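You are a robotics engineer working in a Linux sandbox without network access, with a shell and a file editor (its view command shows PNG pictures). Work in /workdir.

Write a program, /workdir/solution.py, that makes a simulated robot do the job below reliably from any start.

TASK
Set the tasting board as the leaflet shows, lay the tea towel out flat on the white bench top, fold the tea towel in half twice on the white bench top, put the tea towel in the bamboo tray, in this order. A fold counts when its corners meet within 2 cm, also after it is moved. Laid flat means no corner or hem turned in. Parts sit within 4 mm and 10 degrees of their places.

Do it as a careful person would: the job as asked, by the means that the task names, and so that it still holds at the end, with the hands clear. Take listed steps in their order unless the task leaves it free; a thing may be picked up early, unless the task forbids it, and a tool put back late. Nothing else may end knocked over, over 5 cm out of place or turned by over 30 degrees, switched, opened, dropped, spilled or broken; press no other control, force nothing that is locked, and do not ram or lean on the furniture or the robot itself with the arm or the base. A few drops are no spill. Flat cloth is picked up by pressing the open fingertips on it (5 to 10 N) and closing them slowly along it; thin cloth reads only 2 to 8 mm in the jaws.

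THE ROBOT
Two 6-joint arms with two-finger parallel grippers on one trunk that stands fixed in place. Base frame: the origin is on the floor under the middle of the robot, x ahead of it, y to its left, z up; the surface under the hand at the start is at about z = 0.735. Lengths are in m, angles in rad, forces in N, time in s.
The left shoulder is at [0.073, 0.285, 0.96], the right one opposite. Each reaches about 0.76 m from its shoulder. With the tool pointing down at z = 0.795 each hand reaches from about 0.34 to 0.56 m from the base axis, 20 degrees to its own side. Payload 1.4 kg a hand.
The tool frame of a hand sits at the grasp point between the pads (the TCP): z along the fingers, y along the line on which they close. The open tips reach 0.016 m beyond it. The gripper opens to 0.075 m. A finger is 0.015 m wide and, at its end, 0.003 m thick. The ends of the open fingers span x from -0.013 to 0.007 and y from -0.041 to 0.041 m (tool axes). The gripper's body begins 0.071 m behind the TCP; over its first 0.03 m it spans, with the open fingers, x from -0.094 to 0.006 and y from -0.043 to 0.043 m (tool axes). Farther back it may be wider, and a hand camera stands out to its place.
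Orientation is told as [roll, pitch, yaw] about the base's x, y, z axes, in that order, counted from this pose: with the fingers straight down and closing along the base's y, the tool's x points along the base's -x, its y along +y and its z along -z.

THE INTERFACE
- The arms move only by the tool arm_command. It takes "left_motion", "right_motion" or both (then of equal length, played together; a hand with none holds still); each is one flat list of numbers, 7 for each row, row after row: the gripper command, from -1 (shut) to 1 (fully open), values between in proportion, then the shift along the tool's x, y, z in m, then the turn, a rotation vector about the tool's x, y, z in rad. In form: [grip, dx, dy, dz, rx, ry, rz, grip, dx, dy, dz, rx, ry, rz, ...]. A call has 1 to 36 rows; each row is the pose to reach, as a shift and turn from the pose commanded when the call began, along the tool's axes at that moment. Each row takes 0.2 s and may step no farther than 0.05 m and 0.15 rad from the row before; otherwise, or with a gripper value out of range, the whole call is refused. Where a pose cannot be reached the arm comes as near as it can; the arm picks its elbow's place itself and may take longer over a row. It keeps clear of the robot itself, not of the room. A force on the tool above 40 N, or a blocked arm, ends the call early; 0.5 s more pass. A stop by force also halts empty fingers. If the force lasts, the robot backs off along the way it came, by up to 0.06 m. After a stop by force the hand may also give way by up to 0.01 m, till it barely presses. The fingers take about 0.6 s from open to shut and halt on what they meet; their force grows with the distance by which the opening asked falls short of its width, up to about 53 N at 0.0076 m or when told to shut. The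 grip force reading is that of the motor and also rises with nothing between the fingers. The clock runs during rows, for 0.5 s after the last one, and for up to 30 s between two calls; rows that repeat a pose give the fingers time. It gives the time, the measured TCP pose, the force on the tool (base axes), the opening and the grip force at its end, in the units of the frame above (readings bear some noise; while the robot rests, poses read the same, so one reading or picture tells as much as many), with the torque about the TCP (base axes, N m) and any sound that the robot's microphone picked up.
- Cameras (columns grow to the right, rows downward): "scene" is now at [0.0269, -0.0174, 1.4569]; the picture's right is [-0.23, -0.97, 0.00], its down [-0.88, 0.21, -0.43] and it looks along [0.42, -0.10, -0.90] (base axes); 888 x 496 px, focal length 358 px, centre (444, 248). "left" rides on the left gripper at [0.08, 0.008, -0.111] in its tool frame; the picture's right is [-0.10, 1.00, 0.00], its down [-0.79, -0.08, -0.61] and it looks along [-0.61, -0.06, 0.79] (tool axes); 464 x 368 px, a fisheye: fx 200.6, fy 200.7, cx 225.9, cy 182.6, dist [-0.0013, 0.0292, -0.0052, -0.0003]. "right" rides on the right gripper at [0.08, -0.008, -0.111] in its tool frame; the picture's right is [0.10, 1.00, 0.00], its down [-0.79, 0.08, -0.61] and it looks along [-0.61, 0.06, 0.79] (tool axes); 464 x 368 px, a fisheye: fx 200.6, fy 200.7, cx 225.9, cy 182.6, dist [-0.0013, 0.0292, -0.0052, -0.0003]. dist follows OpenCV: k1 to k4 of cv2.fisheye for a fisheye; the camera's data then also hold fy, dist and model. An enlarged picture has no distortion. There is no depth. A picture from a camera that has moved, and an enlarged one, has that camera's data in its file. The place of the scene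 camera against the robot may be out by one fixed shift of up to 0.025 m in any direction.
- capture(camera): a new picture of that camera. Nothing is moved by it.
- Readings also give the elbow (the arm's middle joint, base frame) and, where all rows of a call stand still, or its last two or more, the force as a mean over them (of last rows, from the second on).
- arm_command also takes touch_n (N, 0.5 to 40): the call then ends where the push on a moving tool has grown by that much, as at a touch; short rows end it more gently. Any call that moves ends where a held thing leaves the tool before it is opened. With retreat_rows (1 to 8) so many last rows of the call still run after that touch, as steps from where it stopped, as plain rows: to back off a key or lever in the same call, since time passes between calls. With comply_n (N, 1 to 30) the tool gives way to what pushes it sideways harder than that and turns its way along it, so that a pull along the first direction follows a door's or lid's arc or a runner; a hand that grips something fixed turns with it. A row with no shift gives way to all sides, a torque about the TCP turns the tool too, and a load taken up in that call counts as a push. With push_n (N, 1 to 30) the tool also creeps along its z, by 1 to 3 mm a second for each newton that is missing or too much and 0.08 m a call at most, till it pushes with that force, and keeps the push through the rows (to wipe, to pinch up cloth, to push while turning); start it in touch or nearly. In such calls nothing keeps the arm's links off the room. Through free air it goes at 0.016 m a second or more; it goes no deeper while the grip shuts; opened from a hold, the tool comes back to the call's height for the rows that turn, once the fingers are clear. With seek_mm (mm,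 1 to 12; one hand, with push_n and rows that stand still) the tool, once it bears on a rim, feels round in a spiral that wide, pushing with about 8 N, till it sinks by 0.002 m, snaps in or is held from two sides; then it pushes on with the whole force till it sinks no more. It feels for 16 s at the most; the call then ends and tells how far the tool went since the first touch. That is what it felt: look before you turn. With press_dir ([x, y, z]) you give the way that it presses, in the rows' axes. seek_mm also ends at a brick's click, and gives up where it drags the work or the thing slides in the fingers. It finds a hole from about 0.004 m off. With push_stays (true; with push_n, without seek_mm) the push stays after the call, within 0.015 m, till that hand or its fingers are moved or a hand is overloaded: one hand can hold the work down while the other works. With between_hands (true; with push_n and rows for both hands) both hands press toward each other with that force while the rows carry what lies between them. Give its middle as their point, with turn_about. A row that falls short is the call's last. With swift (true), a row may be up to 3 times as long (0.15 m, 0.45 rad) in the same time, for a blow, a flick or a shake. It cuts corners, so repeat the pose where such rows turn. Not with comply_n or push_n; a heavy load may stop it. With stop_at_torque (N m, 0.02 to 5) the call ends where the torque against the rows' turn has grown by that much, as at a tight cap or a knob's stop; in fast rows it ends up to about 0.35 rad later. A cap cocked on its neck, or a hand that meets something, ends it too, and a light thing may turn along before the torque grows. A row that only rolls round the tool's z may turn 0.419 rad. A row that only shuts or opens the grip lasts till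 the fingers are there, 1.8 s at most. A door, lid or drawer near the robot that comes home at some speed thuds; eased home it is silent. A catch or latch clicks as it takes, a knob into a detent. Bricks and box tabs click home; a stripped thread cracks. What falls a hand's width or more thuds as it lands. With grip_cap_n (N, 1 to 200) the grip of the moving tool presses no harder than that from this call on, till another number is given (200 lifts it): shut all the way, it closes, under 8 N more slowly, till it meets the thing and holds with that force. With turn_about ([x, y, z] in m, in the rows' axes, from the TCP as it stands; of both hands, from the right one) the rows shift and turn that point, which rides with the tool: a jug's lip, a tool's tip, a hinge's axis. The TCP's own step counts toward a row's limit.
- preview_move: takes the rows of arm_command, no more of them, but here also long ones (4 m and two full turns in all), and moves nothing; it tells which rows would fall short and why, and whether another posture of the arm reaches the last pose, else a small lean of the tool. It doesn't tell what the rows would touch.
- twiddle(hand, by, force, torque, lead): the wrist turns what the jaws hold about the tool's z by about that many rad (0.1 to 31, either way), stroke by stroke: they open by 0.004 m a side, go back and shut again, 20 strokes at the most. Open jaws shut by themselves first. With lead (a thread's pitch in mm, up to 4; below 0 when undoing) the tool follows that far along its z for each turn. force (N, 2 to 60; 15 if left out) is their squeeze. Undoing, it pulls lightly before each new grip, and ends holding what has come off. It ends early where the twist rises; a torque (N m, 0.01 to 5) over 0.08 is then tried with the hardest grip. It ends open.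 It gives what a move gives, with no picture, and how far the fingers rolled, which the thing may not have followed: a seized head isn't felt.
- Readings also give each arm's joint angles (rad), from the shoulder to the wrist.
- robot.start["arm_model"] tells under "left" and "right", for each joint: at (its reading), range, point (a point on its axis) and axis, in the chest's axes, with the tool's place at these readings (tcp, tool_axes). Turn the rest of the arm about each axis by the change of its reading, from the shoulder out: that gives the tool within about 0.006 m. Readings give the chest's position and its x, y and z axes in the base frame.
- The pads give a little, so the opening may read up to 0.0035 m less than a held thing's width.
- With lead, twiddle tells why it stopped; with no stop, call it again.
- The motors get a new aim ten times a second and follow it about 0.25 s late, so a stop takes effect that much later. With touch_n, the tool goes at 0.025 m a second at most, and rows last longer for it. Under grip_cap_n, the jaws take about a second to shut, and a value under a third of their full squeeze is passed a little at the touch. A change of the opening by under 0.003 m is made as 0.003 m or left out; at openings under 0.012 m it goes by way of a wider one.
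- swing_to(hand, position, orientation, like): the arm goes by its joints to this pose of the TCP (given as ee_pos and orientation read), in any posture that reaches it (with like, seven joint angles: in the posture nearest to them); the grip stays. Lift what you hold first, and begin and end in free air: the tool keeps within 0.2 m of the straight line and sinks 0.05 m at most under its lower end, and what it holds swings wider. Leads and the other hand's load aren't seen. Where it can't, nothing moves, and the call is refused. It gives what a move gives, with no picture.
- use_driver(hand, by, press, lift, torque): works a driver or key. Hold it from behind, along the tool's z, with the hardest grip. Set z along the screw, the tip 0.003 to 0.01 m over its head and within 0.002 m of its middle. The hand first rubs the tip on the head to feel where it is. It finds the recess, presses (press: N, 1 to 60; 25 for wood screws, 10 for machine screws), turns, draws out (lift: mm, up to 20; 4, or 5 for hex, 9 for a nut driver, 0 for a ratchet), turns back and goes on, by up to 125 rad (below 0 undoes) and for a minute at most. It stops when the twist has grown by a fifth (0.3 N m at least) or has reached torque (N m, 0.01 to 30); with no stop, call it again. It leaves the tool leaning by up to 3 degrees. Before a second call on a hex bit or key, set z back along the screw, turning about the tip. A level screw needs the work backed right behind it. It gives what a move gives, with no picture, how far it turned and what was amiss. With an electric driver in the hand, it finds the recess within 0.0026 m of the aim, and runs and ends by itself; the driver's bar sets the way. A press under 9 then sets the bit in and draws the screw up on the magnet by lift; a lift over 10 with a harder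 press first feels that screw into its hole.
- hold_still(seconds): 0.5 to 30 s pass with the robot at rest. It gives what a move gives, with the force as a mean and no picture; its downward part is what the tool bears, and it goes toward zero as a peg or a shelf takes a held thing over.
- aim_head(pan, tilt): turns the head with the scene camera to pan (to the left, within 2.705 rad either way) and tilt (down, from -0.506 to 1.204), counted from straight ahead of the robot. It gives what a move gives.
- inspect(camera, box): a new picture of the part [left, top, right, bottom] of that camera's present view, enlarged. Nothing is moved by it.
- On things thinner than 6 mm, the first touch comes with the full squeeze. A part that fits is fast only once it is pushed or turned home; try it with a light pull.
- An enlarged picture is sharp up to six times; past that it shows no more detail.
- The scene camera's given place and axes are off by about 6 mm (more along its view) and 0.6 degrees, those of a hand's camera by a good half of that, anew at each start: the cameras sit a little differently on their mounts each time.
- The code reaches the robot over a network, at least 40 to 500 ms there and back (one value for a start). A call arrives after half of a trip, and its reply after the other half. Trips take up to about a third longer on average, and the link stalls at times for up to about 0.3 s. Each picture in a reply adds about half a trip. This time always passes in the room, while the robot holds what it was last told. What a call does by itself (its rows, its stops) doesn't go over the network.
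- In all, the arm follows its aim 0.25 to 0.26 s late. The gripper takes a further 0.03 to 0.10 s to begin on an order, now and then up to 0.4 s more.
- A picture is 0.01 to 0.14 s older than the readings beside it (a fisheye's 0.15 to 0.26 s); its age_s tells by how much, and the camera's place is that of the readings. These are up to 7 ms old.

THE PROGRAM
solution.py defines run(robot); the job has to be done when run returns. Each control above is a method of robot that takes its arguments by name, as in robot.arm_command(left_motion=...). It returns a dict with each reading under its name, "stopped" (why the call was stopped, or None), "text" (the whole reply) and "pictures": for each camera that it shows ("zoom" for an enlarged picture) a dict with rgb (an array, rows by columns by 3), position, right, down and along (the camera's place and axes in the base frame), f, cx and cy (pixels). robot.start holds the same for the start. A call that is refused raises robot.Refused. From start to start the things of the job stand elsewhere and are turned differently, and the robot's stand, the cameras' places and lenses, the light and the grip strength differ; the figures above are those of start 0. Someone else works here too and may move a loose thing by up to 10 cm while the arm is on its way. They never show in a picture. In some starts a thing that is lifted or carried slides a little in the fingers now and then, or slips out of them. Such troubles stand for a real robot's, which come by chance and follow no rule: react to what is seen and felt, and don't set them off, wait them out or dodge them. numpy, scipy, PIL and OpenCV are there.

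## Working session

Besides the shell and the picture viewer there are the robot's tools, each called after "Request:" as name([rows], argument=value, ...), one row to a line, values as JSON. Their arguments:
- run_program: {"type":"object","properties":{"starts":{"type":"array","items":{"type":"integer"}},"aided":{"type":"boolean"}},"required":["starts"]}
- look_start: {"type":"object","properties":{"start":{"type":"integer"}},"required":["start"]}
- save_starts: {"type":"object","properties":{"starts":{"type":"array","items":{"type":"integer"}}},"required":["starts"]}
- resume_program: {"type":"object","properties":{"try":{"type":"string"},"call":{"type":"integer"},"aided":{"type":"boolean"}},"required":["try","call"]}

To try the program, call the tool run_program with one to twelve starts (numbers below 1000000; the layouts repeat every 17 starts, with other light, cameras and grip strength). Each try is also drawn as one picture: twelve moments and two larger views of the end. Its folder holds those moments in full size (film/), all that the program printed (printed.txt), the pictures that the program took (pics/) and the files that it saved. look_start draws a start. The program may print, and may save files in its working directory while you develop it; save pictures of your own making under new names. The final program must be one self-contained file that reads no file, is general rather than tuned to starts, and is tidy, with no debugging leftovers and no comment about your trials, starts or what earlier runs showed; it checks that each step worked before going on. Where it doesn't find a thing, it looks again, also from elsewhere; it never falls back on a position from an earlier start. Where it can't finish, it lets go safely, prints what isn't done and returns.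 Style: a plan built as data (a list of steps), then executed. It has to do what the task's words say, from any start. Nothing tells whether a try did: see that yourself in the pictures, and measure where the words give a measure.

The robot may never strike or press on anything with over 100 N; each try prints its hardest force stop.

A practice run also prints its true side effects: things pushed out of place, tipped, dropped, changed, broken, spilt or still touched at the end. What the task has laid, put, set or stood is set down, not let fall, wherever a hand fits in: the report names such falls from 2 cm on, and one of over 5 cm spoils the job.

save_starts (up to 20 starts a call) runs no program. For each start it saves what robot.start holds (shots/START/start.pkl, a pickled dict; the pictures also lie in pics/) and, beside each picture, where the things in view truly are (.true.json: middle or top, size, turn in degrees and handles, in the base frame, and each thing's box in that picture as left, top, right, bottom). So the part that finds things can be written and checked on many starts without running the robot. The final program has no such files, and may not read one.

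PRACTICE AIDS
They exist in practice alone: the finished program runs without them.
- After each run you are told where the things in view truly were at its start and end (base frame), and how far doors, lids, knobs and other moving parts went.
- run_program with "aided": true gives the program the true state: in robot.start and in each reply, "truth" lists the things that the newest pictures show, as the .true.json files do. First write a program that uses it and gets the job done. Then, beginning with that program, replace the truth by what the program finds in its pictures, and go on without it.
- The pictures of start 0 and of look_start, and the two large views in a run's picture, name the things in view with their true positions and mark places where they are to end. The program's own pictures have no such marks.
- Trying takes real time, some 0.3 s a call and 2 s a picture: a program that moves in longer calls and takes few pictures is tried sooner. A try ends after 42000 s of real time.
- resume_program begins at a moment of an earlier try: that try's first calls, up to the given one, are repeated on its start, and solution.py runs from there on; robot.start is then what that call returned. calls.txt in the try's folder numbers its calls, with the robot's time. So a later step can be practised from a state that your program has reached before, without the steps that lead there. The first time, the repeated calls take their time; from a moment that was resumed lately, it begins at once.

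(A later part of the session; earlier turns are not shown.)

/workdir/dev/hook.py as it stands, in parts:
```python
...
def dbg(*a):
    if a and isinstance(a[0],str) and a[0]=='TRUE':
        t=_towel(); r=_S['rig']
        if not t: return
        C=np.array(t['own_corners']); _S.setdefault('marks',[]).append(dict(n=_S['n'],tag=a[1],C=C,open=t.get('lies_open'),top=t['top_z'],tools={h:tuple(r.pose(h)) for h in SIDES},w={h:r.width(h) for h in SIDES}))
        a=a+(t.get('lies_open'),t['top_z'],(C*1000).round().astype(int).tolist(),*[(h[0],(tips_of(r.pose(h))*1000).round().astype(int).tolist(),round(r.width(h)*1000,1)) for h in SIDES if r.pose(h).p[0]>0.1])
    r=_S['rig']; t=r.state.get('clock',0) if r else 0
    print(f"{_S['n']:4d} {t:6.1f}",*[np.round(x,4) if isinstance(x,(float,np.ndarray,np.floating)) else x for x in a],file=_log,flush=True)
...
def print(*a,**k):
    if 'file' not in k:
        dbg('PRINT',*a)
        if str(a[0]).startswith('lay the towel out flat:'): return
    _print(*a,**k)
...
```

```bash
cd /workdir; cat src/f_world.py; cat dev/mock.py | head -80
```

```text
# ---------------------------------------------------------------- what is where

BRISK = {"pace": 0.044, "turn": 0.135}
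OPEN_HAND = hand_balls(0.05)
HEAD_PANS, HEAD_TILT = (0.0, -0.35, 0.35), 1.05
PATIENCE = 10000.0  # seconds after which the towel is not laid out anew


def parked(hand):
    return Pose(np.array([0.06, 0.56 * SIDES[hand], 0.97]), tool_axes(1.5 * SIDES[hand]))


def part_blocks(part):
    pose, kind = upright(part.pose.p, part.pose.yaw), part.kind
    base = pose.p[2]
    if kind is LID:
        return [Block(pose, np.zeros(2), kind.radius, base + 0.013), Block(pose, np.zeros(2), 0.007, base + kind.height)]
    blocks = [Block(pose, np.zeros(2), kind.radius, base + kind.height)]
    if kind is POT:
        blocks.append(Block(pose, np.array([0.048, 0.0]), 0.005, base + 0.045))
    return blocks


class Job:
    """The robot and what is known of the bench."""

    def __init__(self, robot):
        self.rig = Rig(robot)
        self.scene = self.board_view = None  # the last pictures of the whole bench and of the board
        self.bench = self.board = self.leaflet = self.tray = None
        self.placed = {}  # by seat name: the part's pose in the board's axes
        self.loose, self.cloth_blocks = [], []
        self.held = {}  # by hand: the part in it, posed in the tool's axes
        self.tuned = set()  # the hands whose cameras have been set against their fingers
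        self.offsets = {}  # by hand: its offset as set by the board or the tray, and at each good pinch since then
        self.twists = {}  # by hand: its twist as set by the board or the tray, and by each sight of the flat towel since
        self.failed = []  # ways of taking hold that came to nothing
        self.misses = dict.fromkeys(SIDES, 0)  # by hand: how many pinches in a row it has missed
        self.outer = {}  # by hand that holds the towel's edge: the side of the outer finger along the tool's y
        self.place = None  # where the towel is laid out; x points away from the robot
        self.folds = []  # for each fold, the way from the loose edges to its crease
        self.creases = []  # the ways to edges that are likely creases, each with the towel's area up to which that holds
        self.lays = 0  # how often the towel has been lifted to open it
        self.setbacks = 0  # how many of these lays in a row came to nothing
        self.mended = {}  # by the number of a flaw in the towel: how large it was at each try to mend it
        self.curled_end = 1.0  # 1 if the flat towel's far right corner stood higher than the far left one, else -1
        self.turned_over = False  # whether it lies as it was turned over, with its far hem turned in
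        self.pans = itertools.cycle(HEAD_PANS)
        self.chance = np.random.default_rng(0)

    def has_time(self):
        return self.rig.state["clock"] < PATIENCE

    def turn_head(self):
        """Aims the scene camera at the bench, another way each time, if it rides on the head."""
        with contextlib.suppress(Trouble, AttributeError):
            self.rig.call("aim_head", pan=next(self.pans), tilt=HEAD_TILT)

    def blocks(self, without=None, tray_open=False):
        blocks = [*ROBOT_BLOCKS, Block(self.board, BOARD_HALF, 0.0, BOARD_Z)]
        if self.leaflet:
            blocks.append(self.leaflet)
        if self.tray and tray_open:
            wall = upright([TRAY_HALF[0] - 0.004, 0, 0])
            blocks += [Block(self.tray @ upright([0, 0, 0], side * np.pi / 2) @ wall, np.array([0.004, TRAY_HALF[1]]), 0.0,
                             TRAY_RIM_Z) for side in range(4)]
        elif self.tray:
            blocks.append(Block(self.tray, TRAY_HALF, 0.0, TRAY_RIM_Z))
        return blocks + [block for part in self.on_board() + self.loose if part is not without
                         for block in part_blocks(part)]

    def on_board(self):
        return [Part(seat.kind, self.board @ self.placed[seat.name]) for seat in SEATS if seat.name in self.placed]

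    def in_open(self, point, margin):
        """Whether a point is on the bench, and neither on nor behind the leaflet."""
        behind = self.leaflet and beyond_edge(self.leaflet.pose @ upright([0.3, 0, 0]),
                                              self.leaflet.half + [0.31, 0.1], point) < 0
        return beyond_edge(self.bench, BENCH_HALF, point) < -margin and not behind

    def over(self, hand, pose, z, least=0.05):
        """A pose at a height over another, drawn in till it is in reach and clear of the leaflet."""
        pose = drawn_in(self.rig, hand, pose.at_height(z), least)
        for _ in range(24 if self.leaflet else 0):
            if Room([self.leaflet]).gap(pose, OPEN_HAND) > 0.02:
                break
            pose = pose.shifted(-0.005 * at(heading(facing_out(hand, pose.p)), 0))
        return pose

    def round_to(self, hand, a, b):
        """The way of an empty hand between two poses well over the bench."""
        return [self.over(hand, pose, pose.p[2], 0.0) for pose in way_round(self.rig, hand, a, b)]

    def rising(self, hand):
        """The way that lifts an empty hand well over the things on the bench."""
        pose = self.rig.pose(hand)
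        return [self.over(hand, pose, z) for z in (0.83, 0.9) if z > pose.p[2] + 0.015] or [pose]

    def park(self, wanted=SIDES):
        """Takes the arms out of the scene camera's view."""
        rig = self.rig
        hands = [hand for hand in wanted if norm(rig.pose(hand).p - parked(hand).p) > 0.05]
        for hand in [hand for hand in hands if hand not in self.held and rig.opening[hand] < 0.001]:
            rig.grip([hand], 0.036)
        for hand in [hand for hand in hands if not rig.elbow_up(hand)]:
            rig.swing(hand, parked(hand))
            hands.remove(hand)
        ways = {hand: self.rising(hand) for hand in hands}
        if ways:
            rig.move({hand: way + self.round_to(hand, way[-1], parked(hand)) for hand, way in ways.items()}, **BRISK)
        for hand in [hand for hand in wanted if hand in rig.unsure]:
            rig.swing(hand, parked(hand))

    def way_to(self, hand, pose):
        """The way of an empty hand to well over a pose."""
        up = self.rising(hand)
        return up + self.round_to(hand, up[-1], self.over(hand, pose, max(pose.p[2], 0.9), 0.3))

    def parted(self, poses):
        """Poses of the hands, moved aside toward their shoulders as far as it takes for them to rise and turn freely."""
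        balls, room = hand_balls(0.04), Room(self.blocks())
        for _ in range(15 if len(poses) > 1 else 0):
            if self.rig.gap(poses, balls) > 0.05:
                break
            steps = {hand: pose.shifted(0.01 * at(unit((shoulder(hand) - pose.p)[:2] + [0.25, 0]), 0))
                     for hand, pose in poses.items()}
            poses = {hand: step if room.gap(step, balls) > 0.015 and self.rig.slack(hand, step) > 0.02 else poses[hand]
                     for hand, step in steps.items()}
        return poses

    def come_to(self, goals, opening):
        """Brings empty hands down to poses from above."""
        rig, aside = self.rig, self.parted(goals)
        rig.move({hand: self.way_to(hand, pose) for hand, pose in aside.items()}, opening, **BRISK)
        rig.move({hand: [self.over(hand, pose, max(pose.p[2], 0.84), 0.02), pose] + [goals[hand]] * (aside is not goals)
                  for hand, pose in aside.items()})

    def survey(self):
        """Looks the bench over with the arms out of the way; gives the picture."""
        rig = self.rig
        self.park()
        view = self.scene = rig.look("scene")
        if norm(view.pose.p[:2] - WORK_MIDDLE) > 1.5 * (view.pose.p[2] - BENCH_Z):
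            raise Unseen("the scene camera sees the bench too nearly edge-on to work by")
        if self.tray is None:
            tray, score = find_tray(view, WORK_MIDDLE, 0.75, [])
            self.tray = levelled(tray, BENCH_Z) if score > 0.75 else None
        board, close = board_in_scene(rig, view, self.tray)
        if self.board is None:
            rig.shift_camera("scene", [view, close], UP * (BOARD_Z - board.p[2]))
            board = board.at_height(BOARD_Z)
            self.bench = find_bench(view, robot_mask(rig, view))
            self.placed = {seat.name: seat.place for seat in seats_filled(close, board)}
        else:
            board = Pose(close.on_level(close.project(board.p), BOARD_Z), board.R)
        self.board, self.board_view = levelled(board, BOARD_Z), close
        self.leaflet = find_leaflet(view, self.bench, self.board) or self.leaflet
        others = [block for block in (Block(self.board, BOARD_HALF, 0.0, BOARD_Z), self.leaflet) if block]
        tray, score = find_tray(view, WORK_MIDDLE, 0.75, others)
        if score > 0.55:
            self.tray = levelled(tray, BENCH_Z)
        self.cloth_blocks = self.heap_blocks(view)
        self.loose = self.loose_parts("scene", view) if len(self.placed) < len(SEATS) else []
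        dbg("survey", self.board.p, np.degrees(self.board.yaw), list(self.placed), *[(p.kind.name, p.pose.p.round(3).tolist()) for p in self.loose])
        return view

    def heap_blocks(self, view):
        """Posts that stand for the crumpled towel."""
        chart = Chart(WORK_MIDDLE, 0.6, 0.005, BENCH_Z + 0.01)
        cloth = (chart.draw(view, is_cloth(view)) > 0.5) & (beyond_edge(self.bench, BENCH_HALF, chart.points) < -0.02)
        depth = ndimage.distance_transform_edt(opened(cloth, 1))[::4, ::4] * chart.cell
        return [Block(upright(point), np.zeros(2), 0.011, BENCH_Z + min(0.02 + inset, 0.055))
                for point, inset in zip(chart.points[::4, ::4][depth > 0], depth[depth > 0])]

    def loose_parts(self, camera, view):
        parts = []
        for kind in (POT, LID, CUP):
            for spot in spots_of(kind, view, WORK_MIDDLE, 0.75):
                taken = any(norm(spot - part.pose.p[:2]) < 0.033 for part in self.on_board() + parts)
                if taken or not self.in_open(spot, 0.005):
                    continue
                base = BOARD_Z - 0.002 if beyond_edge(self.board, BOARD_HALF, spot) < 0 else BENCH_Z
                middle = view.on_level(view.project(at(spot, BENCH_Z + 0.7 * kind.height)), base + 0.7 * kind.height)
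                close = self.rig.zoom(camera, view, middle + 0.065 * np.concatenate([np.eye(3), -np.eye(3)]))
                fit = fit_part(kind.edges, close, upright(at(middle, base)), [0.005, 0.005, 0.0005], 0.01)
                if fit.share > 0.5:
                    pose = spout_turn(close, fit.pose, np.arange(-3.1, 3.2, 0.1)) if kind is POT else fit.pose
                    parts.append(Part(kind, levelled(pose, base)))
                else:
                    dbg("not a", kind.name, spot, fit.share)
        return parts

    def hand_view(self, hand):
        """A picture by a hand's camera, whose place is set against the fingertips at the first chance."""
        rig = self.rig
        view = rig.look(hand)
        if hand not in self.tuned and hand not in self.held and rig.width(hand) > 0.03:
            tool = rig.pose(hand)
            fit = fit_pose([view], lambda eye, reach: finger_edges(rig.width(hand)), tool,
                           [0.004, 0.004, 0.004, 0, 0, 0], [0.006, 0.004, 0.002, 0.001])
            dbg("fingers", hand, tool.inverse()(fit.pose.p), fit.share)
            if fit.share > 0.7:
                rig.shift_camera(hand, [view], tool.p - fit.pose.p)
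                self.tuned.add(hand)
        return view

    def finger_mask(self, hand, view):
        tool = self.rig.pose(hand)
        return view.covered([tool(cloud) for cloud in finger_clouds(self.rig.width(hand))], 2).astype(np.float32)

    def sight_board(self, hand, view, parts=()):
        """Sets a hand right by the board as its camera sees it; True if the board is not where it was."""
        hidden = np.maximum(not_board(view), view.covered([part.pose(part.kind.body) for part in parts], 3))
        seen = sight_slab(view, self.board, BOARD_HALF, board_edges, hidden)
        moved = norm(seen.p - self.board.p) > 0.035 or abs(wrap(seen.yaw - self.board.yaw)) > 0.17
        if moved:
            self.board = levelled(seen, BOARD_Z)
        self.rig.register(hand, [view], seen, self.board)
        self.offsets[hand], self.twists[hand] = [self.rig.offset[hand]], [self.rig.twist[hand]]
        return moved

    def sight_tray(self, hand, view):
        """Sets a hand right by the tray as its camera sees it."""
        rim = self.tray.at_height(TRAY_RIM_Z)
        seen = sight_slab(view, rim, TRAY_HALF, tray_edges, not_board(view))
        if norm(seen.p - rim.p) > 0.04:
            raise Trouble("the tray isn't where it was")
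        self.rig.register(hand, [view], seen, rim)
        self.offsets[hand], self.twists[hand] = [self.rig.offset[hand]], [self.rig.twist[hand]]

    def stray(self, hand):
        """How far a hand's offset is from its usual one."""
        return self.rig.offset[hand] - np.median(self.offsets[hand], 0)


def sight_slab(view, guess, half, edges, hidden):
    """The pose of the board or the tray in a picture by a hand's camera."""
    def fitted(start, reaches):
        return fit_pose([view], edges, start, [0.012, 0.012, 0.008, 0.04, 0.04, 0.08],
                        [*reaches, 0.006, 0.003, 0.002, 0.001], [hidden])

    fit = fitted(guess, [])
    if fit.share < 0.75:
        chart = Chart(guess.p, 0.27, 0.004, guess.p[2])
        rough, _ = find_slab(chart, wood_evidence(view, chart), half, guess.yaw + np.arange(-0.6, 0.61, 0.06))
        fit = max(fit, *(fitted(start, reaches) for start in (guess, rough) for reaches in ([0.012], [0.02, 0.012])),
                  key=lambda f: f.share)
    dbg("slab seen", (fit.pose.p - guess.p) * 1e3, np.degrees(rotvec(fit.pose.R @ guess.R.T)), fit.share)
    if fit.share < 0.5:
        raise Trouble("the hand's camera doesn't show the board or the tray clearly")
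    return fit.pose


def tune(job, hand):
    """Has a hand look at the tray or the board, unless it has been set right by one of them."""
    if hand in job.offsets:
        return
    slab = min((slab for slab in (job.tray, job.board) if slab), key=lambda s: norm((s.p - shoulder(hand))[:2]))
    yaw = facing_out(hand, slab.p)
    pose = Pose(at(slab.p[:2] - 0.06 * heading(yaw), 0.87), tool_axes(yaw, 0.1))
    job.come_to({hand: drawn_in(job.rig, hand, pose, 0.4)}, 0.05)
    view = job.hand_view(hand)
    if slab is job.tray:
        job.sight_tray(hand, view)
    else:
        job.sight_board(hand, view, job.on_board())
"""kinematic dry run of the towel steps on synthetic towels"""
import lib
from t16 import *
import json,time
exec(open('x2.py').read().split('class TimeUp')[0]); lib.V=V
exec(open('mockbot.py').read())
if __name__=='__main__':
    lib.dbg=lambda *a:None
    heap=synth(np.array([[0.36,-0.1],[0.5,-0.12],[0.53,0.02],[0.47,0.13],[0.35,0.1]]))
    for s in [int(a) for a in sys.argv[1:]]:
        rb,job=setup(s%17)
        if s%17==14: job.leaflet=None
        job.park(); job.place=P=choose_place(job); print(s,P.p[:2].round(2),end=' ')
        h=TOWEL_SIDE/2; rect=lambda x0,x1,y0,y1:P(lifted([[x0,y0],[x1,y0],[x1,y1],[x0,y1]],0))[:,:2]
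        def lay(c): job.park(); lay_out(job,c,choose_corners(job,c,0.048,0),INSET)
        def over(c,f=turn_over,d=INSET):
            job.park(); p=hem_pinches(job,c,c.square(P.yaw))
            if not p[0]: raise Trouble('no hem')
            f(job,c,*p)
        def strokes(c,near):
            sq=c.square(P.yaw,near); out=''
            for g in c.gaps(sq):
                if flaw(g)>1: job.park(); out+='y' if stroke(job,c,sq,g) else 'N'
            if 'N' in out: raise Trouble(out)
        def shake(c,cr,l): job.park(); job.creases=[(np.array(w),1) for w in cr]; shake_out(job,c,l)
        if os.environ.get('HEAP'):
            trial('heap',rb,lay,heap); trial('shake',rb,shake,heap,[],2); w=into_tray(job)
            for e in (1,-1):
                trial('shT',rb,shake,synth(job.tray.p[:2]+SQUARE@np.array([w,across(w)])*h/2),[w,e*across(w)],8)
                trial('shP',rb,shake,synth(rect(-h/2,h/2,-h/2,h/2)),[[-1,0],[0,e]],2)
        rb.verbose=len(sys.argv)==2; trial('over',rb,over,synth(rect(-h,h,-h,h))); trial('hemlay',rb,over,synth(rect(-h,h,-h,h)),lay_out,0.024); cl=P.p[0]-0.26-h
        flat=synth(rect(-h,h,-h,h)); ir=lib.iron; N=[0]
        def ironed(job,c,g,l=1):
            r=rb.rows; ir(job,c,g,l); N[0]+=rb.rows-r>40
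        lib.iron=ironed
        for k in range(4): job.park(); trial('i%d'%k,rb,ironed,job,flat,flat.gaps(flat.square(P.yaw))[k])
        print('n',N[0],end=' '); N[0]=0
        L={'c':flat}; pl=choose_lay; sl=slide_towel
        def laid(w): way=L['way']; g=L['p'][-1].point+way*0.02; u=across(way[:2]); return synth(np.array([g[:2]-b*way[:2]+e*w*u for b,e in ((0,-1),(0,1),(h,1),(h,-1))]))
        def spy(job,fold,p,w,way,turn,goals): L['p']=pl(job,fold,p,w,way,turn,goals); L['way']=way; L['pin']=p; L['c']=laid(w/2); return L['p']
        lib.choose_lay=spy
        def spy2(job,c,l,turn,goal):
            f=job.folds[-1]; sl(job,c,l,turn,goal); t=wrap(bearing(job.folds[-1])-bearing(f)); sh=t/turn if abs(turn)>1e-3 else 1; print('s%.1f'%t,end=' ')
            L['c']=synth(c.middle+sh*(goal-c.middle)+(lifted(c.box()-c.middle,0)@rot(UP*t).T)[:,:2])
        lib.slide_towel=spy2
        lib.look_at_towel=lambda job,l=1:(job.park(),L['c'])[1]
        def show(): print(L['p'][-1].point[:2].round(2),*['%.2f'%x for x,_ in held_poses(job,rb.room,L['pin'],L['p'][-1]).values()],end=' ')
        if rb.verbose: lib.dbg=lambda *a:a[0] in('slide','crease pinches','lengthwise') and print('\n',*a)
        job.curled_end=(1,-1)[s//17%2]
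        for sg in(1,-1):
            L['c']=synth(P(lifted(SQUARE*h@np.array([[1,0.02*sg],[0.02*sg,1]]),0))[:,:2]); trial('sq',rb,pull_square,job); print(int(rb.rows>40),end=' ')
        L['c']=flat; trial('f1',rb,fold_once,job)
        if job.folds:
            show(); trial('iron',rb,iron_corners,job); print(N[0],end=' '); trial('turn',rb,turn_lengthwise,job); trial('f2',rb,fold_again,job)
        if len(job.folds)==2:
            show(); trial('iron',rb,iron_corners,job); print(N[0],end=' '); trial('turn',rb,turn_to_tray,job); trial('tray',rb,put_in_tray,job)
        lib.choose_lay=pl; lib.slide_towel=sl; lib.iron=ir; print()
```

```bash
cd /workdir/dev; cat hook.py; ls ../runs | tail -22; head -c 1500 ../runs/072_start262*/dbg.txt; cat y1.py; cat v2.py
```

```text
import time as _time, pickle as _pickle, traceback as _tb
np.set_printoptions(precision=3,suppress=True,linewidth=200)
_log=open('dbg.txt','w'); _S=dict(n=0,rig=None,t0=_time.time())
import os as _os
_D='/workdir/data/'+_os.path.basename(_os.getcwd()); _os.makedirs(_D,exist_ok=True); _cf=open(_D+'/calls.pks','wb')
def _towel():
    t=[x for x in _S.get('truth') or [] if x['name']=='tea towel' and 'own_corners' in x]; return t[0] if t else None
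def dbg(*a):
    if a and isinstance(a[0],str) and a[0]=='TRUE':
        t=_towel(); r=_S['rig']
        if not t: return
        C=np.array(t['own_corners']); _S.setdefault('marks',[]).append(dict(n=_S['n'],tag=a[1],C=C,open=t.get('lies_open'),top=t['top_z'],tools={h:tuple(r.pose(h)) for h in SIDES},w={h:r.width(h) for h in SIDES}))
        a=a+(t.get('lies_open'),t['top_z'],(C*1000).round().astype(int).tolist(),*[(h[0],(tips_of(r.pose(h))*1000).round().astype(int).tolist(),round(r.width(h)*1000,1)) for h in SIDES if r.pose(h).p[0]>0.1])
    r=_S['rig']; t=r.state.get('clock',0) if r else 0
    print(f"{_S['n']:4d} {t:6.1f}",*[np.round(x,4) if isinstance(x,(float,np.ndarray,np.floating)) else x for x in a],file=_log,flush=True)
_call=Rig.call
def _c(self,tool,**k):
    _S['rig']=self; r=_call(self,tool,**k); _S['n']+=1
    if _S['n']==1: _S['t0']=_time.time()
    if tool=='arm_command':
        _pickle.dump(dict(n=_S['n'],k=k,aim={h:tuple(self.aim[h]) for h in SIDES},st={a:b for a,b in r.items() if a not in('pictures','truth')}),_cf); _cf.flush()
        if r['stopped'] or 'out of reach' in r['text']: dbg('STOP',(r['stopped'] or '')[:80],*[(h[0],self.pose(h).p.round(3).tolist(),r[h+'_contact_force']) for h in SIDES],'gap %.3f'%arms_gap({h:self.reading(h) for h in SIDES},hand_balls(0.03)))
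    if r.get('truth') is not None: _S['truth']=r['truth']
    return r
Rig.call=_c
_view=Rig.view
def _v(self,camera,picture,white=None):
    v=_view(self,camera,picture,white)
    _pickle.dump(dict(n=_S['n'],cam=camera,pic={k:(cv2.imencode('.png',x)[1] if k=='rgb' else x) for k,x in picture.items()},white=v.white,pose=tuple(v.pose),truth=_S.get('truth'),tools={h:tuple(self.pose(h)) for h in SIDES},state={k:x for k,x in self.state.items() if k not in('pictures','text','truth','arm_model')}),open(f"{_D}/{_S['n']}.pkl",'wb'))
    return v
Rig.view=_v
_print=print
def print(*a,**k):
    if 'file' not in k:
        dbg('PRINT',*a)
        if str(a[0]).startswith('lay the towel out flat:'): return
    _print(*a,**k)
_run=run
def run(robot):
    try: globals().get('main',_run)(robot)
    except Exception:
        dbg(_tb.format_exc()); _print(_tb.format_exc()[-600:])
    finally:
        _pickle.dump(_S.get('marks',[]),open('marks.pkl','wb')); _print('real',int(_time.time()-_S['t0']),'clock',_S['rig'].state.get('clock'),'calls',_S['n'])
070_start250
071_start237
072_start262
072_start263
072_start264
072_start265
072_start266
072_start267
072_start268
072_start269
072_start270
072_start271
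072_start272
072_start273
073_start270
074_start270
075_start270
076_start270
077_start270
078_start270
079_start270
080_start270
   0    0.0 V 262 {'last': True, 'folds': [], 'tea': True, 'stop': 99, 'limit': 8400, 'spare': 2500, 'redo': 8}
   0    0.0 STEP look the bench over
  10    6.5 not a cup [0.436 0.526] 0.0729
  11    6.5 not a cup [0.494 0.524] 0.1042
  12    6.5 not a cup [ 0.162 -0.654] 0.0833
  12    6.5 survey [ 0.471 -0.476  0.751] -75.8862 [] ('teapot', [0.361, -0.276, 0.735]) ('lid', [0.312, -0.456, 0.735]) ('cup', [0.231, -0.316, 0.735]) ('cup', [0.233, -0.521, 0.735]) ('cup', [0.232, -0.419, 0.735])
  12    6.5 STEP put the teapot in its place
  20    6.5 not a cup [0.436 0.526] 0.0
  21    6.5 not a cup [0.494 0.524] 0.0938
  22    6.5 not a cup [ 0.162 -0.654] 0.0938
  22    6.5 survey [ 0.471 -0.476  0.751] -75.8859 [] ('teapot', [0.361, -0.276, 0.735]) ('lid', [0.312, -0.456, 0.735]) ('cup', [0.231, -0.316, 0.735]) ('cup', [0.233, -0.521, 0.735]) ('cup', [0.232, -0.419, 0.735])
  22    6.5 grasp teapot 0.8172 right 0.0 -1.93 -1.3245 None
  26   25.2 fingers right [-0.004 -0.    -0.005] 0.9375
  26   25.2 slab seen [ -8.497   6.646 -12.546] [1.006 1.897 0.689] 0.8279
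  27   25.2 shares 0.9018
  27   25.2 part seen [ 0.737  0.186 -1.687] [-0.961  0.367  0.573]
  31   28.9 shares 0.8571
  31   28.9 part seen [-0.735  1.431  1.123] [0.077 0.016 0.573]
  35   33.1 shares 0.819
  35   33.1 part seen [-0.054 -0.565 -0.056] [ 0.375 -0.29   0.   ]
  39   37.4 shares 0.8269
  39   37.4 part seen [ 0.205 -0.988  0.092] [-0.038 -0.05  -0.573]
  43   41.7 shares 0.8214
  43   41.7 part seen [import sys,re,glob,ast,numpy as np
def mm(C):
    C=np.array(C,float); D=np.linalg.norm(C[:,None]-C,axis=2); return int(round(D.max())),int(round(max(D[0,1],D[1,2],D[2,3],D[3,0])))
for d in sorted(sum((glob.glob('/workdir/runs/'+a+'*') for a in sys.argv[1:]),[])):
    on=False; step=''; last=None
    for l in open(d+'/dbg.txt'):
        w=l.split()
        if len(w)<3 or not w[0].isdigit(): continue
        if w[2]=='STEP':
            step=' '.join(w[3:]); first=True
            if on and step.startswith(('lay','check the board')): on=False; print()
        elif w[2]=='TRUE' and w[3]=='gathered':
            if on: print()
            on=True; print(d[-12:-9],d[-3:],w[0],end=': ')
        elif on and w[2]=='TRUE':
            C=ast.literal_eval(re.findall(r'\[\[-?\d+, -?\d+, -?\d+\].*?\]\]',l)[0])
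            if w[3]=='look' and first: print({'iron':'fold','turn':'iron','put':'slid','check':'tray'}.get(step.split()[0],'?'),'%d/%d'%mm(C),'n'+w[0],end=' | '); first=False
            elif step.startswith('fold') and w[3] in('hung','laid') or step.startswith('put') and w[3] in('shut','laid'): print(w[3],mm(C)[0],end=' ')
        elif on and w[2]=='APART': print('APART',' '.join(w[3:6]),end=' ')
        elif on and w[2]=='PRINT' and 'meet' in l: print('REJ',end=' ')
    if on: print()
import sys,re,glob
# per spread: openness sequence and robot time
for d in sorted(glob.glob('/workdir/runs/'+sys.argv[1]+'*')):
    on=False
    for l in open(d+'/dbg.txt'):
        w=l.split()
        if len(w)<3 or not w[0].isdigit(): continue
        if w[2]=='STEP':
            if on: print(' => %ds'%(float(w[1])-t0))
            on='lay the towel' in l; t0=float(w[1])
            if on: print(d[-3:],'t%d'%t0,end=': ')
        elif on and w[2]=='TRUE' and w[3]=='look': print(' %d'%(float(w[4])*100),end='')
        elif on and w[2]=='LAY': print({'lay_out':'','turn_over':'T','shake':'S'}.get(w[3],w[3])+('' if w[3]!='lay_out' else {'0.011':'c'}.get(w[4],'h')),end='')
        elif on and w[2]=='MEND': print('i' if int(w[3])<4 else 'p',end='')
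        elif on and w[2]=='PRINT' and 'lay the' in l: print('!',end='')
    if on: print(' ...')
```

```bash
cd /workdir/dev; cat > tb.py <<'E'
import sys,glob,collections
# time by step and timeline
T=collections.OrderedDict(); N=collections.Counter()
ab={'lay':'S','pull':'q','press':'p','iron':'i','look':'L','check':'C','take':'e'}
for d in sorted(glob.glob('/workdir/runs/'+sys.argv[1]+'*')):
    last=None; out=[]; t=0
    for l in open(d+'/dbg.txt'):
        w=l.split()
        if len(w)<3 or not w[0].isdigit(): continue
        t=float(w[1])
        if w[2]=='STEP':
            if last: T[last[0]]=T.get(last[0],0)+t-last[1]; N[last[0]]+=1; out.append((last[0],t-last[1]))
            s=' '.join(w[3:]); s='tea' if 'its place' in s else s; last=(s,t)
    T[last[0]]=T.get(last[0],0)+t-last[1]; N[last[0]]+=1; out.append((last[0],t-last[1]))
    txt=''; tea=0
    for s,x in out:
        if s=='tea': tea+=x; continue
        k={'fold the towel in half':'F1','fold the towel in half again':'F2','put the towel in the tray':'T'}.get(s) or ab.get(s.split()[0],'t')
        if k in('S',): txt+=' | S%d'%x
        elif k in('F1','F2','T'): txt+=' %s:%d'%(k,x)
        elif k=='C': txt+=' C'
    print(d[-3:],'tea %d'%tea,txt,'= %d'%t)
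for s in T: print('%-32s n%3d  mean %4d  total %d'%(s,N[s],T[s]/N[s],T[s]))
E
python3 tb.py 072; python3 v2.py 072; python3 y1.py 072; grep -h real ../runs/072*/printed.txt
```

```text
262 tea 303  | S336 F1:83 F2:89 T:41 C | S308 F1:66 F2:93 T:42 C C | S2210 = 4306
263 tea 557  | S860 F1:76 F2:36 | S271 F1:83 F2:35 | S2144 = 4540
264 tea 568  | S386 F1:63 F2:76 T:35 C C | S632 F1:62 F2:83 T:35 C C | S890 F1:61 F2:66 T:36 C C = 3843
265 tea 319  | S746 F1:76 F2:84 T:45 C | S119 | S119 | S119 | S118 | S119 | S120 | S118 | S118 = 2585
266 tea 270  | S819 F1:59 F2:71 | S727 F1:58 F2:72 T:37 C | S1139 F1:70 F2:67 = 4118
267 tea 318  | S1069 F1:65 F2:74 T:41 C C | S1188 F1:79 F2:74 T:43 C = 3593
268 tea 397  | S1231 F1:67 | S128 | S94 | S94 | S94 | S94 | S94 | S94 | S94 = 2499
269 tea 287  | S577 F1:63 F2:69 T:36 C | S82 | S81 | S82 | S82 | S82 | S82 | S82 | S82 = 1975
270 tea 258  | S227 F1:62 F2:62 T:136 | S175 F1:70 F2:76 T:73 C C | S1690 F1:56 F2:67 T:37 C C = 3921
271 tea 290  | S1595 F1:65 F2:76 T:40 C C | S1643 = 4045
272 tea 283  | S1057 F1:0 | S548 F1:55 | S1661 F1:64 F2:68 T:36 C = 4148
273 tea 335  | S844 F1:74 F2:0 | S190 F1:58 | S497 F1:73 F2:140 | S1019 F1:66 F2:173 = 4337
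look the bench over              n 12  mean    6  total 73
tea                              n 60  mean   69  total 4191
lay the towel out flat           n 53  mean  548  total 29092
pull the towel square            n 26  mean   32  total 835
fold the towel in half           n 26  mean   64  total 1685
press the crease flat            n 24  mean   36  total 873
iron the corners                 n 22  mean   96  total 2131
turn the towel lengthwise        n 22  mean   52  total 1148
fold the towel in half again     n 22  mean   75  total 1660
iron the top corner              n 18  mean   43  total 780
turn the towel to the tray       n 17  mean   37  total 642
put the towel in the tray        n 15  mean   48  total 720
check the towel in the tray      n 14  mean    5  total 79
check the board                  n  8  mean    0  total 0
262 t309:  33c! 37c 57c! 91p 93p 93i 95 => 336s
262 t1220:  28S 32c 67c! 69c 96i 97 => 308s
262 t2096:  26S 26S 24S 24S 24c 43c! 45c 44c 69c!!! 51c 55c 79T 71i 72h 90p 90p 90p 90i 90T! 86T 67h 90p 90p 90i 90T 73i 74h 97i 97i 99i 99T 85i 85h 79c 49c 66c! 32c 59c! 60c 46c 73! ...
263 t563:  32S 40c! 40c! 40c 60c! 57c! 60c! 59S! 60S! 61c 62c! 63c 93p 94i 96i 97 => 860s
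263 t1767:  48c 47c 65c 96 => 271s
263 t2396:  46c 39c 41c 44c 52c 56c 57c 87p 87p 87p 87i 88p 88T! 87T 64h 90p 90p 90i 90p 90T 70h! 68h 75c! 78c! 37c! 34c 35c! 41c 45c 47c! 49c! 49c 59c 67c 75c! 74c 85c 89! ...
264 t574:  31c 52c 68c! 69c! 70c! 72c 93i 94 => 386s
264 t1423:  25S 26S 24S 39c 84p 84p 84p 84p 86i 86i 87p 87p 89p 89p 89p 90T 81i 82h 97i 97i 97 => 632s
264 t2499:  27S 26c 47c! 23c 38c 41c 42c 47c 73c 82p 82p 83p 85p 85p 85p 85i 92p 92i 91T 80h 94p 94i 96i 97 => 890s
265 t325:  30c 66c 93i 94T 79h 81c 99i 99T 83i 85h 97p 97 => 746s
265 t1631: !!!!!!!!!!!!!!!!!!!!!!!!!!!!!!!!!!!!!!!! => 119s
265 t1750: !!!!!!!!!!!!!!!!!!!!!!!!!!!!!!!!!!!!!!!! => 119s
265 t1870: !!!!!!!!!!!!!!!!!!!!!!!!!!!!!!!!!!!!!!!! => 119s
265 t1989: !!!!!!!!!!!!!!!!!!!!!!!!!!!!!!!!!!!!!!!! => 118s
265 t2108: !!!!!!!!!!!!!!!!!!!!!!!!!!!!!!!!!!!!!!!! => 119s
265 t2227: !!!!!!!!!!!!!!!!!!!!!!!!!!!!!!!!!!!!!!!! => 120s
265 t2347: !!!!!!!!!!!!!!!!!!!!!!!!!!!!!!!!!!!!!!!! => 118s
265 t2466: !!!!!!!!!!!!!!!!!!!!!!!!!!!!!!!!!!!!!!!! ...
266 t276:  30c 47c 63c 69c!!!! 28c! 70c! 75c! 72c! 66c! 33S 37c 60c 59c 94i 96 => 819s
266 t1439:  28S 48c! 50c 56c! 56c 86p 86p 86p 86p 86p 86i 88T 82i 82h 94p 93p 94i 94p 95 => 727s
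266 t2573:  27S 28c!!! 34c 43c! 42c 44c 52c! 52c 75c 66c! 64c 49c 77c 77c 93i 95i 96i 95T 84h! 80h 97 => 1139s
267 t324:  28c 39c 45c 47c 81T 72i 72h! 70h 85c 93p 93i 94T 81h 97i 97T 83i 83h 95p 95 => 1069s
267 t1913:  27S 45c 47c 60c! 62c 94i 96T 79i 80h 87T 72h 95i 95p 96i 96T 85i 85i 85h 95p 92p 92p 92i 93p 93 => 1188s
268 t403:  32c 46c 94p 94i 94T 86h 97p 97T 84h 94p 95i 97i 97T 85h 92p 93p 93i 94T 79h 95p 95p!!!!!!!! 95T 70h 95 => 1231s
268 t1711:  46S!!!!!!!!!!!!!!!!!!!!!!!!!!!!!!!!!!!!!!!! => 128s
268 t1839: !!!!!!!!!!!!!!!!!!!!!!!!!!!!!!!!!!!!!!!! => 94s
268 t1933: !!!!!!!!!!!!!!!!!!!!!!!!!!!!!!!!!!!!!!!! => 94s
268 t2028: !!!!!!!!!!!!!!!!!!!!!!!!!!!!!!!!!!!!!!!! => 94s
268 t2122: !!!!!!!!!!!!!!!!!!!!!!!!!!!!!!!!!!!!!!!! => 94s
268 t2216: !!!!!!!!!!!!!!!!!!!!!!!!!!!!!!!!!!!!!!!! => 94s
268 t2311: !!!!!!!!!!!!!!!!!!!!!!!!!!!!!!!!!!!!!!!! => 94s
268 t2405: !!!!!!!!!!!!!!!!!!!!!!!!!!!!!!!!!!!!!!!! ...
269 t294:  28c 43c 73c 60c! 64c 90p 90i 91p 91i 91p 91T 78h 96 => 577s
269 t1318: !!!!!!!!!!!!!!!!!!!!!!!!!!!!!!!!!!!!!!!! => 82s
269 t1400: !!!!!!!!!!!!!!!!!!!!!!!!!!!!!!!!!!!!!!!! => 81s
269 t1481: !!!!!!!!!!!!!!!!!!!!!!!!!!!!!!!!!!!!!!!! => 82s
269 t1564: !!!!!!!!!!!!!!!!!!!!!!!!!!!!!!!!!!!!!!!! => 82s
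269 t1646: !!!!!!!!!!!!!!!!!!!!!!!!!!!!!!!!!!!!!!!! => 82s
269 t1729: !!!!!!!!!!!!!!!!!!!!!!!!!!!!!!!!!!!!!!!! => 82s
269 t1811: !!!!!!!!!!!!!!!!!!!!!!!!!!!!!!!!!!!!!!!! => 82s
269 t1893: !!!!!!!!!!!!!!!!!!!!!!!!!!!!!!!!!!!!!!!! ...
270 t264:  25c 28c 41c 95 => 227s
270 t1082:  27S 24S 41c 97 => 175s
270 t1788:  27S 42c! 42c 48c 50c 47c 47c 44c 42c 50c 51c 50c 40c 45c 52c 55c 89p 89p 89p 89i 91p 91p 91p 91T 77h 94p 94p 94p 94i 94i 95T 74h 97i 97T 84i 84h 96 => 1690s
271 t296:  34c 45c!! 51c 79c!!! 52c! 35c 49c 52c 35c 45c! 51c! 52c 52c 45c 34c 45c! 34c!!! 26c 47c 53c! 59c 84T 70h 95 => 1595s
271 t2402:  26S 28c! 28S! 28c! 38c!!! 24c 41c! 26c! 33c 95i 95i 96T 82h 91p 91p 91p 91i 92T 71i 71i 71h 96i 97T 84h 91p 91p 91p 91i 91T 71i 71i 71h 80c! 79! ...
272 t290:  32c 51c 86T 67h 94p 94p 94p 94T 75h 91p 91p 95i 96T 84h 93p 90p 90p! 90i 93p 94p 94p 94p 93T! 88T 72h 96 => 1057s
272 t1382:  95i 94T 83h 95p 94p 94p 94p 93i 94T 79h 91p 91p 94p 94p 94 => 548s
272 t2022:  42S 37c 47c 47c 48c 47c! 77c 48c 52c 51c 51c 50c 52S 30c 55c 93i 94i 96T 80i 80h 80c 90p 90p 90i 91i 91T 82h 99i 98T 81h 96i 98 => 1661s
273 t341:  33c! 31S 28c 46c 71c 68c! 34c 31c! 32c 55c 59c 57c 94 => 844s
273 t1499:  51c 59c 97 => 190s
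273 t1756:  92p 92i 93T 85h 94p 94i 94i 95T 78h 94p 94p 96 => 497s
273 t2766:  50c 46c 45c 48c! 48c 47c 47c! 47c 49c! 37c 55c 39c 47c 88p 88p 91i 93i 94 => 1019s
072 262 699: hung 42 laid 17 ? 19/16 n720 | fold 19/16 n723 | iron 19/15 n763 | slid 19/15 n786 | shut 22 laid 38 tray 38/29 n811 | APART 0.0396 [0.166 0.159 REJ 
072 262 1189: hung 23 laid 13 ? 13/13 n1208 | fold 13/13 n1211 | iron 13/13 n1264 | slid 13/13 n1283 | shut 13 laid 10 tray 9/8 n1308 | APART 0.0115 [0.15 0.154 
072 264 1214: hung 33 laid 17 ? 16/15 n1233 | fold 16/15 n1236 | iron 16/13 n1268 | slid 14/11 n1289 | shut 17 laid 17 tray 17/16 n1314 | APART 0.0195 [0.154 0.154 
072 264 1959: hung 39 laid 20 ? 21/21 n1978 | fold 21/21 n1981 | iron 15/15 n2013 | slid 14/14 n2034 | shut 14 laid 13 tray 14/14 n2059 | APART 0.015 [0.159 0.152 
072 264 2874: hung 31 laid 13 ? 12/12 n2893 | fold 12/12 n2896 | iron 14/14 n2930 | slid 15/14 n2953 | shut 17 laid 23 tray 22/22 n2978 | APART 0.0167 [0.152 0.16 
072 265 897: hung 38 laid 29 ? 30/30 n916 | fold 30/30 n919 | iron 28/28 n953 | slid 27/27 n972 | shut 27 laid 23 
072 266 1055: hung 50 laid 63 ? 59/56 n1074 | fold 59/56 n1077 | REJ 
072 266 1734: hung 30 laid 14 ? 14/13 n1753 | fold 14/13 n1756 | iron 14/14 n1788 | slid 13/12 n1807 | shut 10 laid 15 tray 17/15 n1832 | APART 0.0234 [0.148 0.161 REJ 
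072 266 2807: hung 39 laid 25 ? 27/27 n2826 | fold 27/27 n2829 | iron 30/30 n2868 | REJ 
072 267 1128: hung 24 laid 32 ? 31/27 n1147 | fold 31/27 n1150 | iron 31/27 n1184 | slid 31/28 n1207 | shut 31 laid 24 tray 24/23 n1232 | APART 0.017 [0.156 0.155 
072 267 2113: hung 36 laid 16 ? 16/14 n2132 | fold 16/14 n2135 | iron 17/16 n2169 | slid 17/15 n2188 | shut 18 laid 15 tray 15/14 n2213 | REJ 
072 269 868: hung 42 laid 28 ? 24/21 n887 | fold 24/21 n890 | iron 28/23 n924 | slid 29/23 n943 | shut 39 laid 42 
072 270 635: hung 24 laid 29 ? 30/30 n654 | fold 30/30 n657 | iron 29/29 n689 | slid 28/28 n708 | shut 28 shut 28 shut 28 shut 29 
072 270 1098: hung 29 laid 27 ? 28/18 n1117 | fold 28/18 n1120 | iron 26/16 n1152 | slid 26/16 n1191 | shut 26 shut 26 laid 17 tray 18/16 n1241 | APART 0.0123 [0.156 0.153 
072 270 2534: hung 41 laid 14 ? 15/15 n2553 | fold 15/15 n2556 | iron 15/15 n2590 | slid 14/14 n2609 | shut 13 laid 13 tray 13/11 n2634 | APART 0.0085 [0.156 0.152 
072 271 1433: hung 39 laid 24 ? 24/20 n1452 | fold 24/20 n1455 | iron 24/20 n1487 | slid 24/19 n1506 | shut 24 laid 20 tray 20/16 n1531 | APART 0.0107 [0.153 0.154 
072 272 2942: hung 42 laid 51 ? 52/52 n2961 | fold 52/52 n2964 | iron 45/45 n2996 | slid 45/45 n3015 | shut 45 laid 44 
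072 273 2496: hung 23 laid 24 ? 24/24 n2515 | fold 24/24 n2518 | iron 27/27 n2550 | 
real 8597 clock 4306.8 calls 2574
real 8471 clock 4540.9 calls 2497
real 7310 clock 3843.4 calls 2980
real 5434 clock 2585.2 calls 1963
real 8022 clock 4118.8 calls 2868
real 6504 clock 3593.9 calls 2213
real 3541 clock 2499.6 calls 2237
real 2998 clock 1975.7 calls 1934
real 7929 clock 3921.6 calls 2636
real 8430 clock 4045.3 calls 2528
real 7938 clock 4148.5 calls 3046
real 8529 clock 4337.3 calls 2550
```

```bash
cd /workdir/runs; for s in 265 268 269; do echo == $s; grep PRINT 072_start$s/dbg.txt | cut -c13- | uniq -c | tail -8 | cut -c1-160; done; echo; cat 072_start*/dbg.txt | grep "PRINT lay the" | cut -c13- | sort | uniq -c | sort -rn | cut -c1-170; grep -n -B12 -A6 -m1 "isn't in view" 072_start268/dbg.txt | cut -c1-220
```

```text
== 265
     40 PRINT lay the towel out flat: the tea towel isn't in view
      1 PRINT spread FAILED 0.09 [104, 94, 108, 110, 5] n1603 t4424
     40 PRINT lay the towel out flat: the tea towel isn't in view
      1 PRINT spread FAILED 0.09 [104, 94, 108, 110, 5] n1723 t4790
     40 PRINT lay the towel out flat: the tea towel isn't in view
      1 PRINT spread FAILED 0.09 [104, 94, 108, 110, 5] n1843 t5115
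     40 PRINT lay the towel out flat: the tea towel isn't in view
      1 PRINT spread FAILED 0.09 [104, 94, 108, 110, 5] n1963 t5435
== 268
     40 PRINT lay the towel out flat: the tea towel isn't in view
      1 PRINT spread FAILED 0.33 [-728, -734, -732, -734, 32] n1877 t3243
     40 PRINT lay the towel out flat: the tea towel isn't in view
      1 PRINT spread FAILED 0.33 [-728, -734, -732, -734, 32] n1997 t3345
     40 PRINT lay the towel out flat: the tea towel isn't in view
      1 PRINT spread FAILED 0.33 [-728, -734, -732, -734, 32] n2117 t3446
     40 PRINT lay the towel out flat: the tea towel isn't in view
      1 PRINT spread FAILED 0.33 [-728, -734, -732, -734, 32] n2237 t3542
== 269
     40 PRINT lay the towel out flat: the tea towel isn't in view
      1 PRINT spread FAILED 0.35 [-732, -733, -734, -733, 51] n1574 t2719
     40 PRINT lay the towel out flat: the tea towel isn't in view
      1 PRINT spread FAILED 0.35 [-732, -733, -734, -733, 51] n1694 t2807
     40 PRINT lay the towel out flat: the tea towel isn't in view
      1 PRINT spread FAILED 0.35 [-732, -733, -734, -733, 51] n1814 t2900
     40 PRINT lay the towel out flat: the tea towel isn't in view
      1 PRINT spread FAILED 0.35 [-732, -733, -734, -733, 51] n1934 t2999

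    959 PRINT lay the towel out flat: the tea towel isn't in view
     40 PRINT lay the towel out flat: the fingers didn't get a good hold of the towel
     31 PRINT lay the towel out flat: the left hand's way is out of reach
     10 PRINT lay the towel out flat: the right hand's way is out of reach
      2 PRINT lay the towel out flat: the fingers don't hold the towel
      2 PRINT lay the towel out flat: stopped in row 2 (right hand): the force on the tool passed its limit at 51 N (the readings are from after the stop); the commanded 
      1 PRINT lay the towel out flat: stopped in row 6 (left hand): the arm was blocked (arm near the other arm); the commanded pose is now the measured one
      1 PRINT lay the towel out flat: stopped in row 5 (right hand): the force on the tool passed its limit at 41 N (the readings are from after the stop); the commanded 
      1 PRINT lay the towel out flat: stopped in row 5 (left hand): the force on the tool passed its limit at 40 N (the readings are from after the stop); the commanded p
      1 PRINT lay the towel out flat: stopped in row 3 (left hand): the arm was blocked (arm near the other arm); the commanded pose is now the measured one
      1 PRINT lay the towel out flat: stopped in row 2 (right hand): the force on the tool passed its limit at 50 N (the readings are from after the stop); the commanded 
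      1 PRINT lay the towel out flat: stopped in row 2 (left hand): the force on the tool passed its limit at 55 N (the readings are from after the stop); the commanded p
      1 PRINT lay the towel out flat: stopped in row 2 (left hand): the force on the tool passed its limit at 51 N (the readings are from after the stop); the commanded p
      1 PRINT lay the towel out flat: stopped in row 1 (left hand): the arm was blocked (arm near the other arm); the commanded pose is now the measured one
916-1266 1724.0 cloth seen right [-1.537 -5.349 -1.306] [-0.     0.     1.474] 0.918
917-1270 1728.5 cloth seen right [ 0.176 -1.337 -0.625] [0.    0.    1.171] 1.0
918-1270 1728.5 hover right [-0.601  1.517 11.427]
919-1273 1731.7 cloth seen right [-0.127  0.073 -0.027] [0.    0.    1.458] 1.0
920-1273 1731.7 pressed right 0.773 [0.174 1.641 0.027] [1.7, -1.1, 8.0]
921-1273 1731.7 TRUE pressed 0.46 0.751 [[462, -336, 744], [457, -344, 746], [278, -574, 736], [255, -474, 721]] ('r', [363, -289, 737], 47.9)
922-1275 1736.1 TRUE shut 0.39 0.752 [[456, -337, 743], [451, -345, 745], [259, -562, 736], [258, -465, 708]] ('r', [363, -305, 737], 0.0)
923-1276 1738.4 TRUE undone 0.31 0.751 [[432, -363, 746], [424, -368, 748], [243, -499, 643], [278, -413, 660]] ('r', [362, -292, 737], 47.7)
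924-1277 1740.1  
925-1277 1740.1 PRINT lay the towel out flat: the fingers didn't get a good hold of the towel
926-1282 1747.0 survey [ 0.583 -0.41   0.751] -86.6696 ['teapot', 'lid', 'cup 1', 'cup 2', 'cup 3']
927-1282 1747.0  
928:1282 1747.0 PRINT lay the towel out flat: the tea towel isn't in view
929-1285 1749.3 survey [ 0.583 -0.413  0.751] -86.6649 ['teapot', 'lid', 'cup 1', 'cup 2', 'cup 3']
930-1285 1749.3  
931-1285 1749.3 PRINT lay the towel out flat: the tea towel isn't in view
932-1288 1751.8 survey [ 0.58  -0.406  0.751] -86.6539 ['teapot', 'lid', 'cup 1', 'cup 2', 'cup 3']
933-1288 1751.8  
934-1288 1751.8 PRINT lay the towel out flat: the tea towel isn't in view
```

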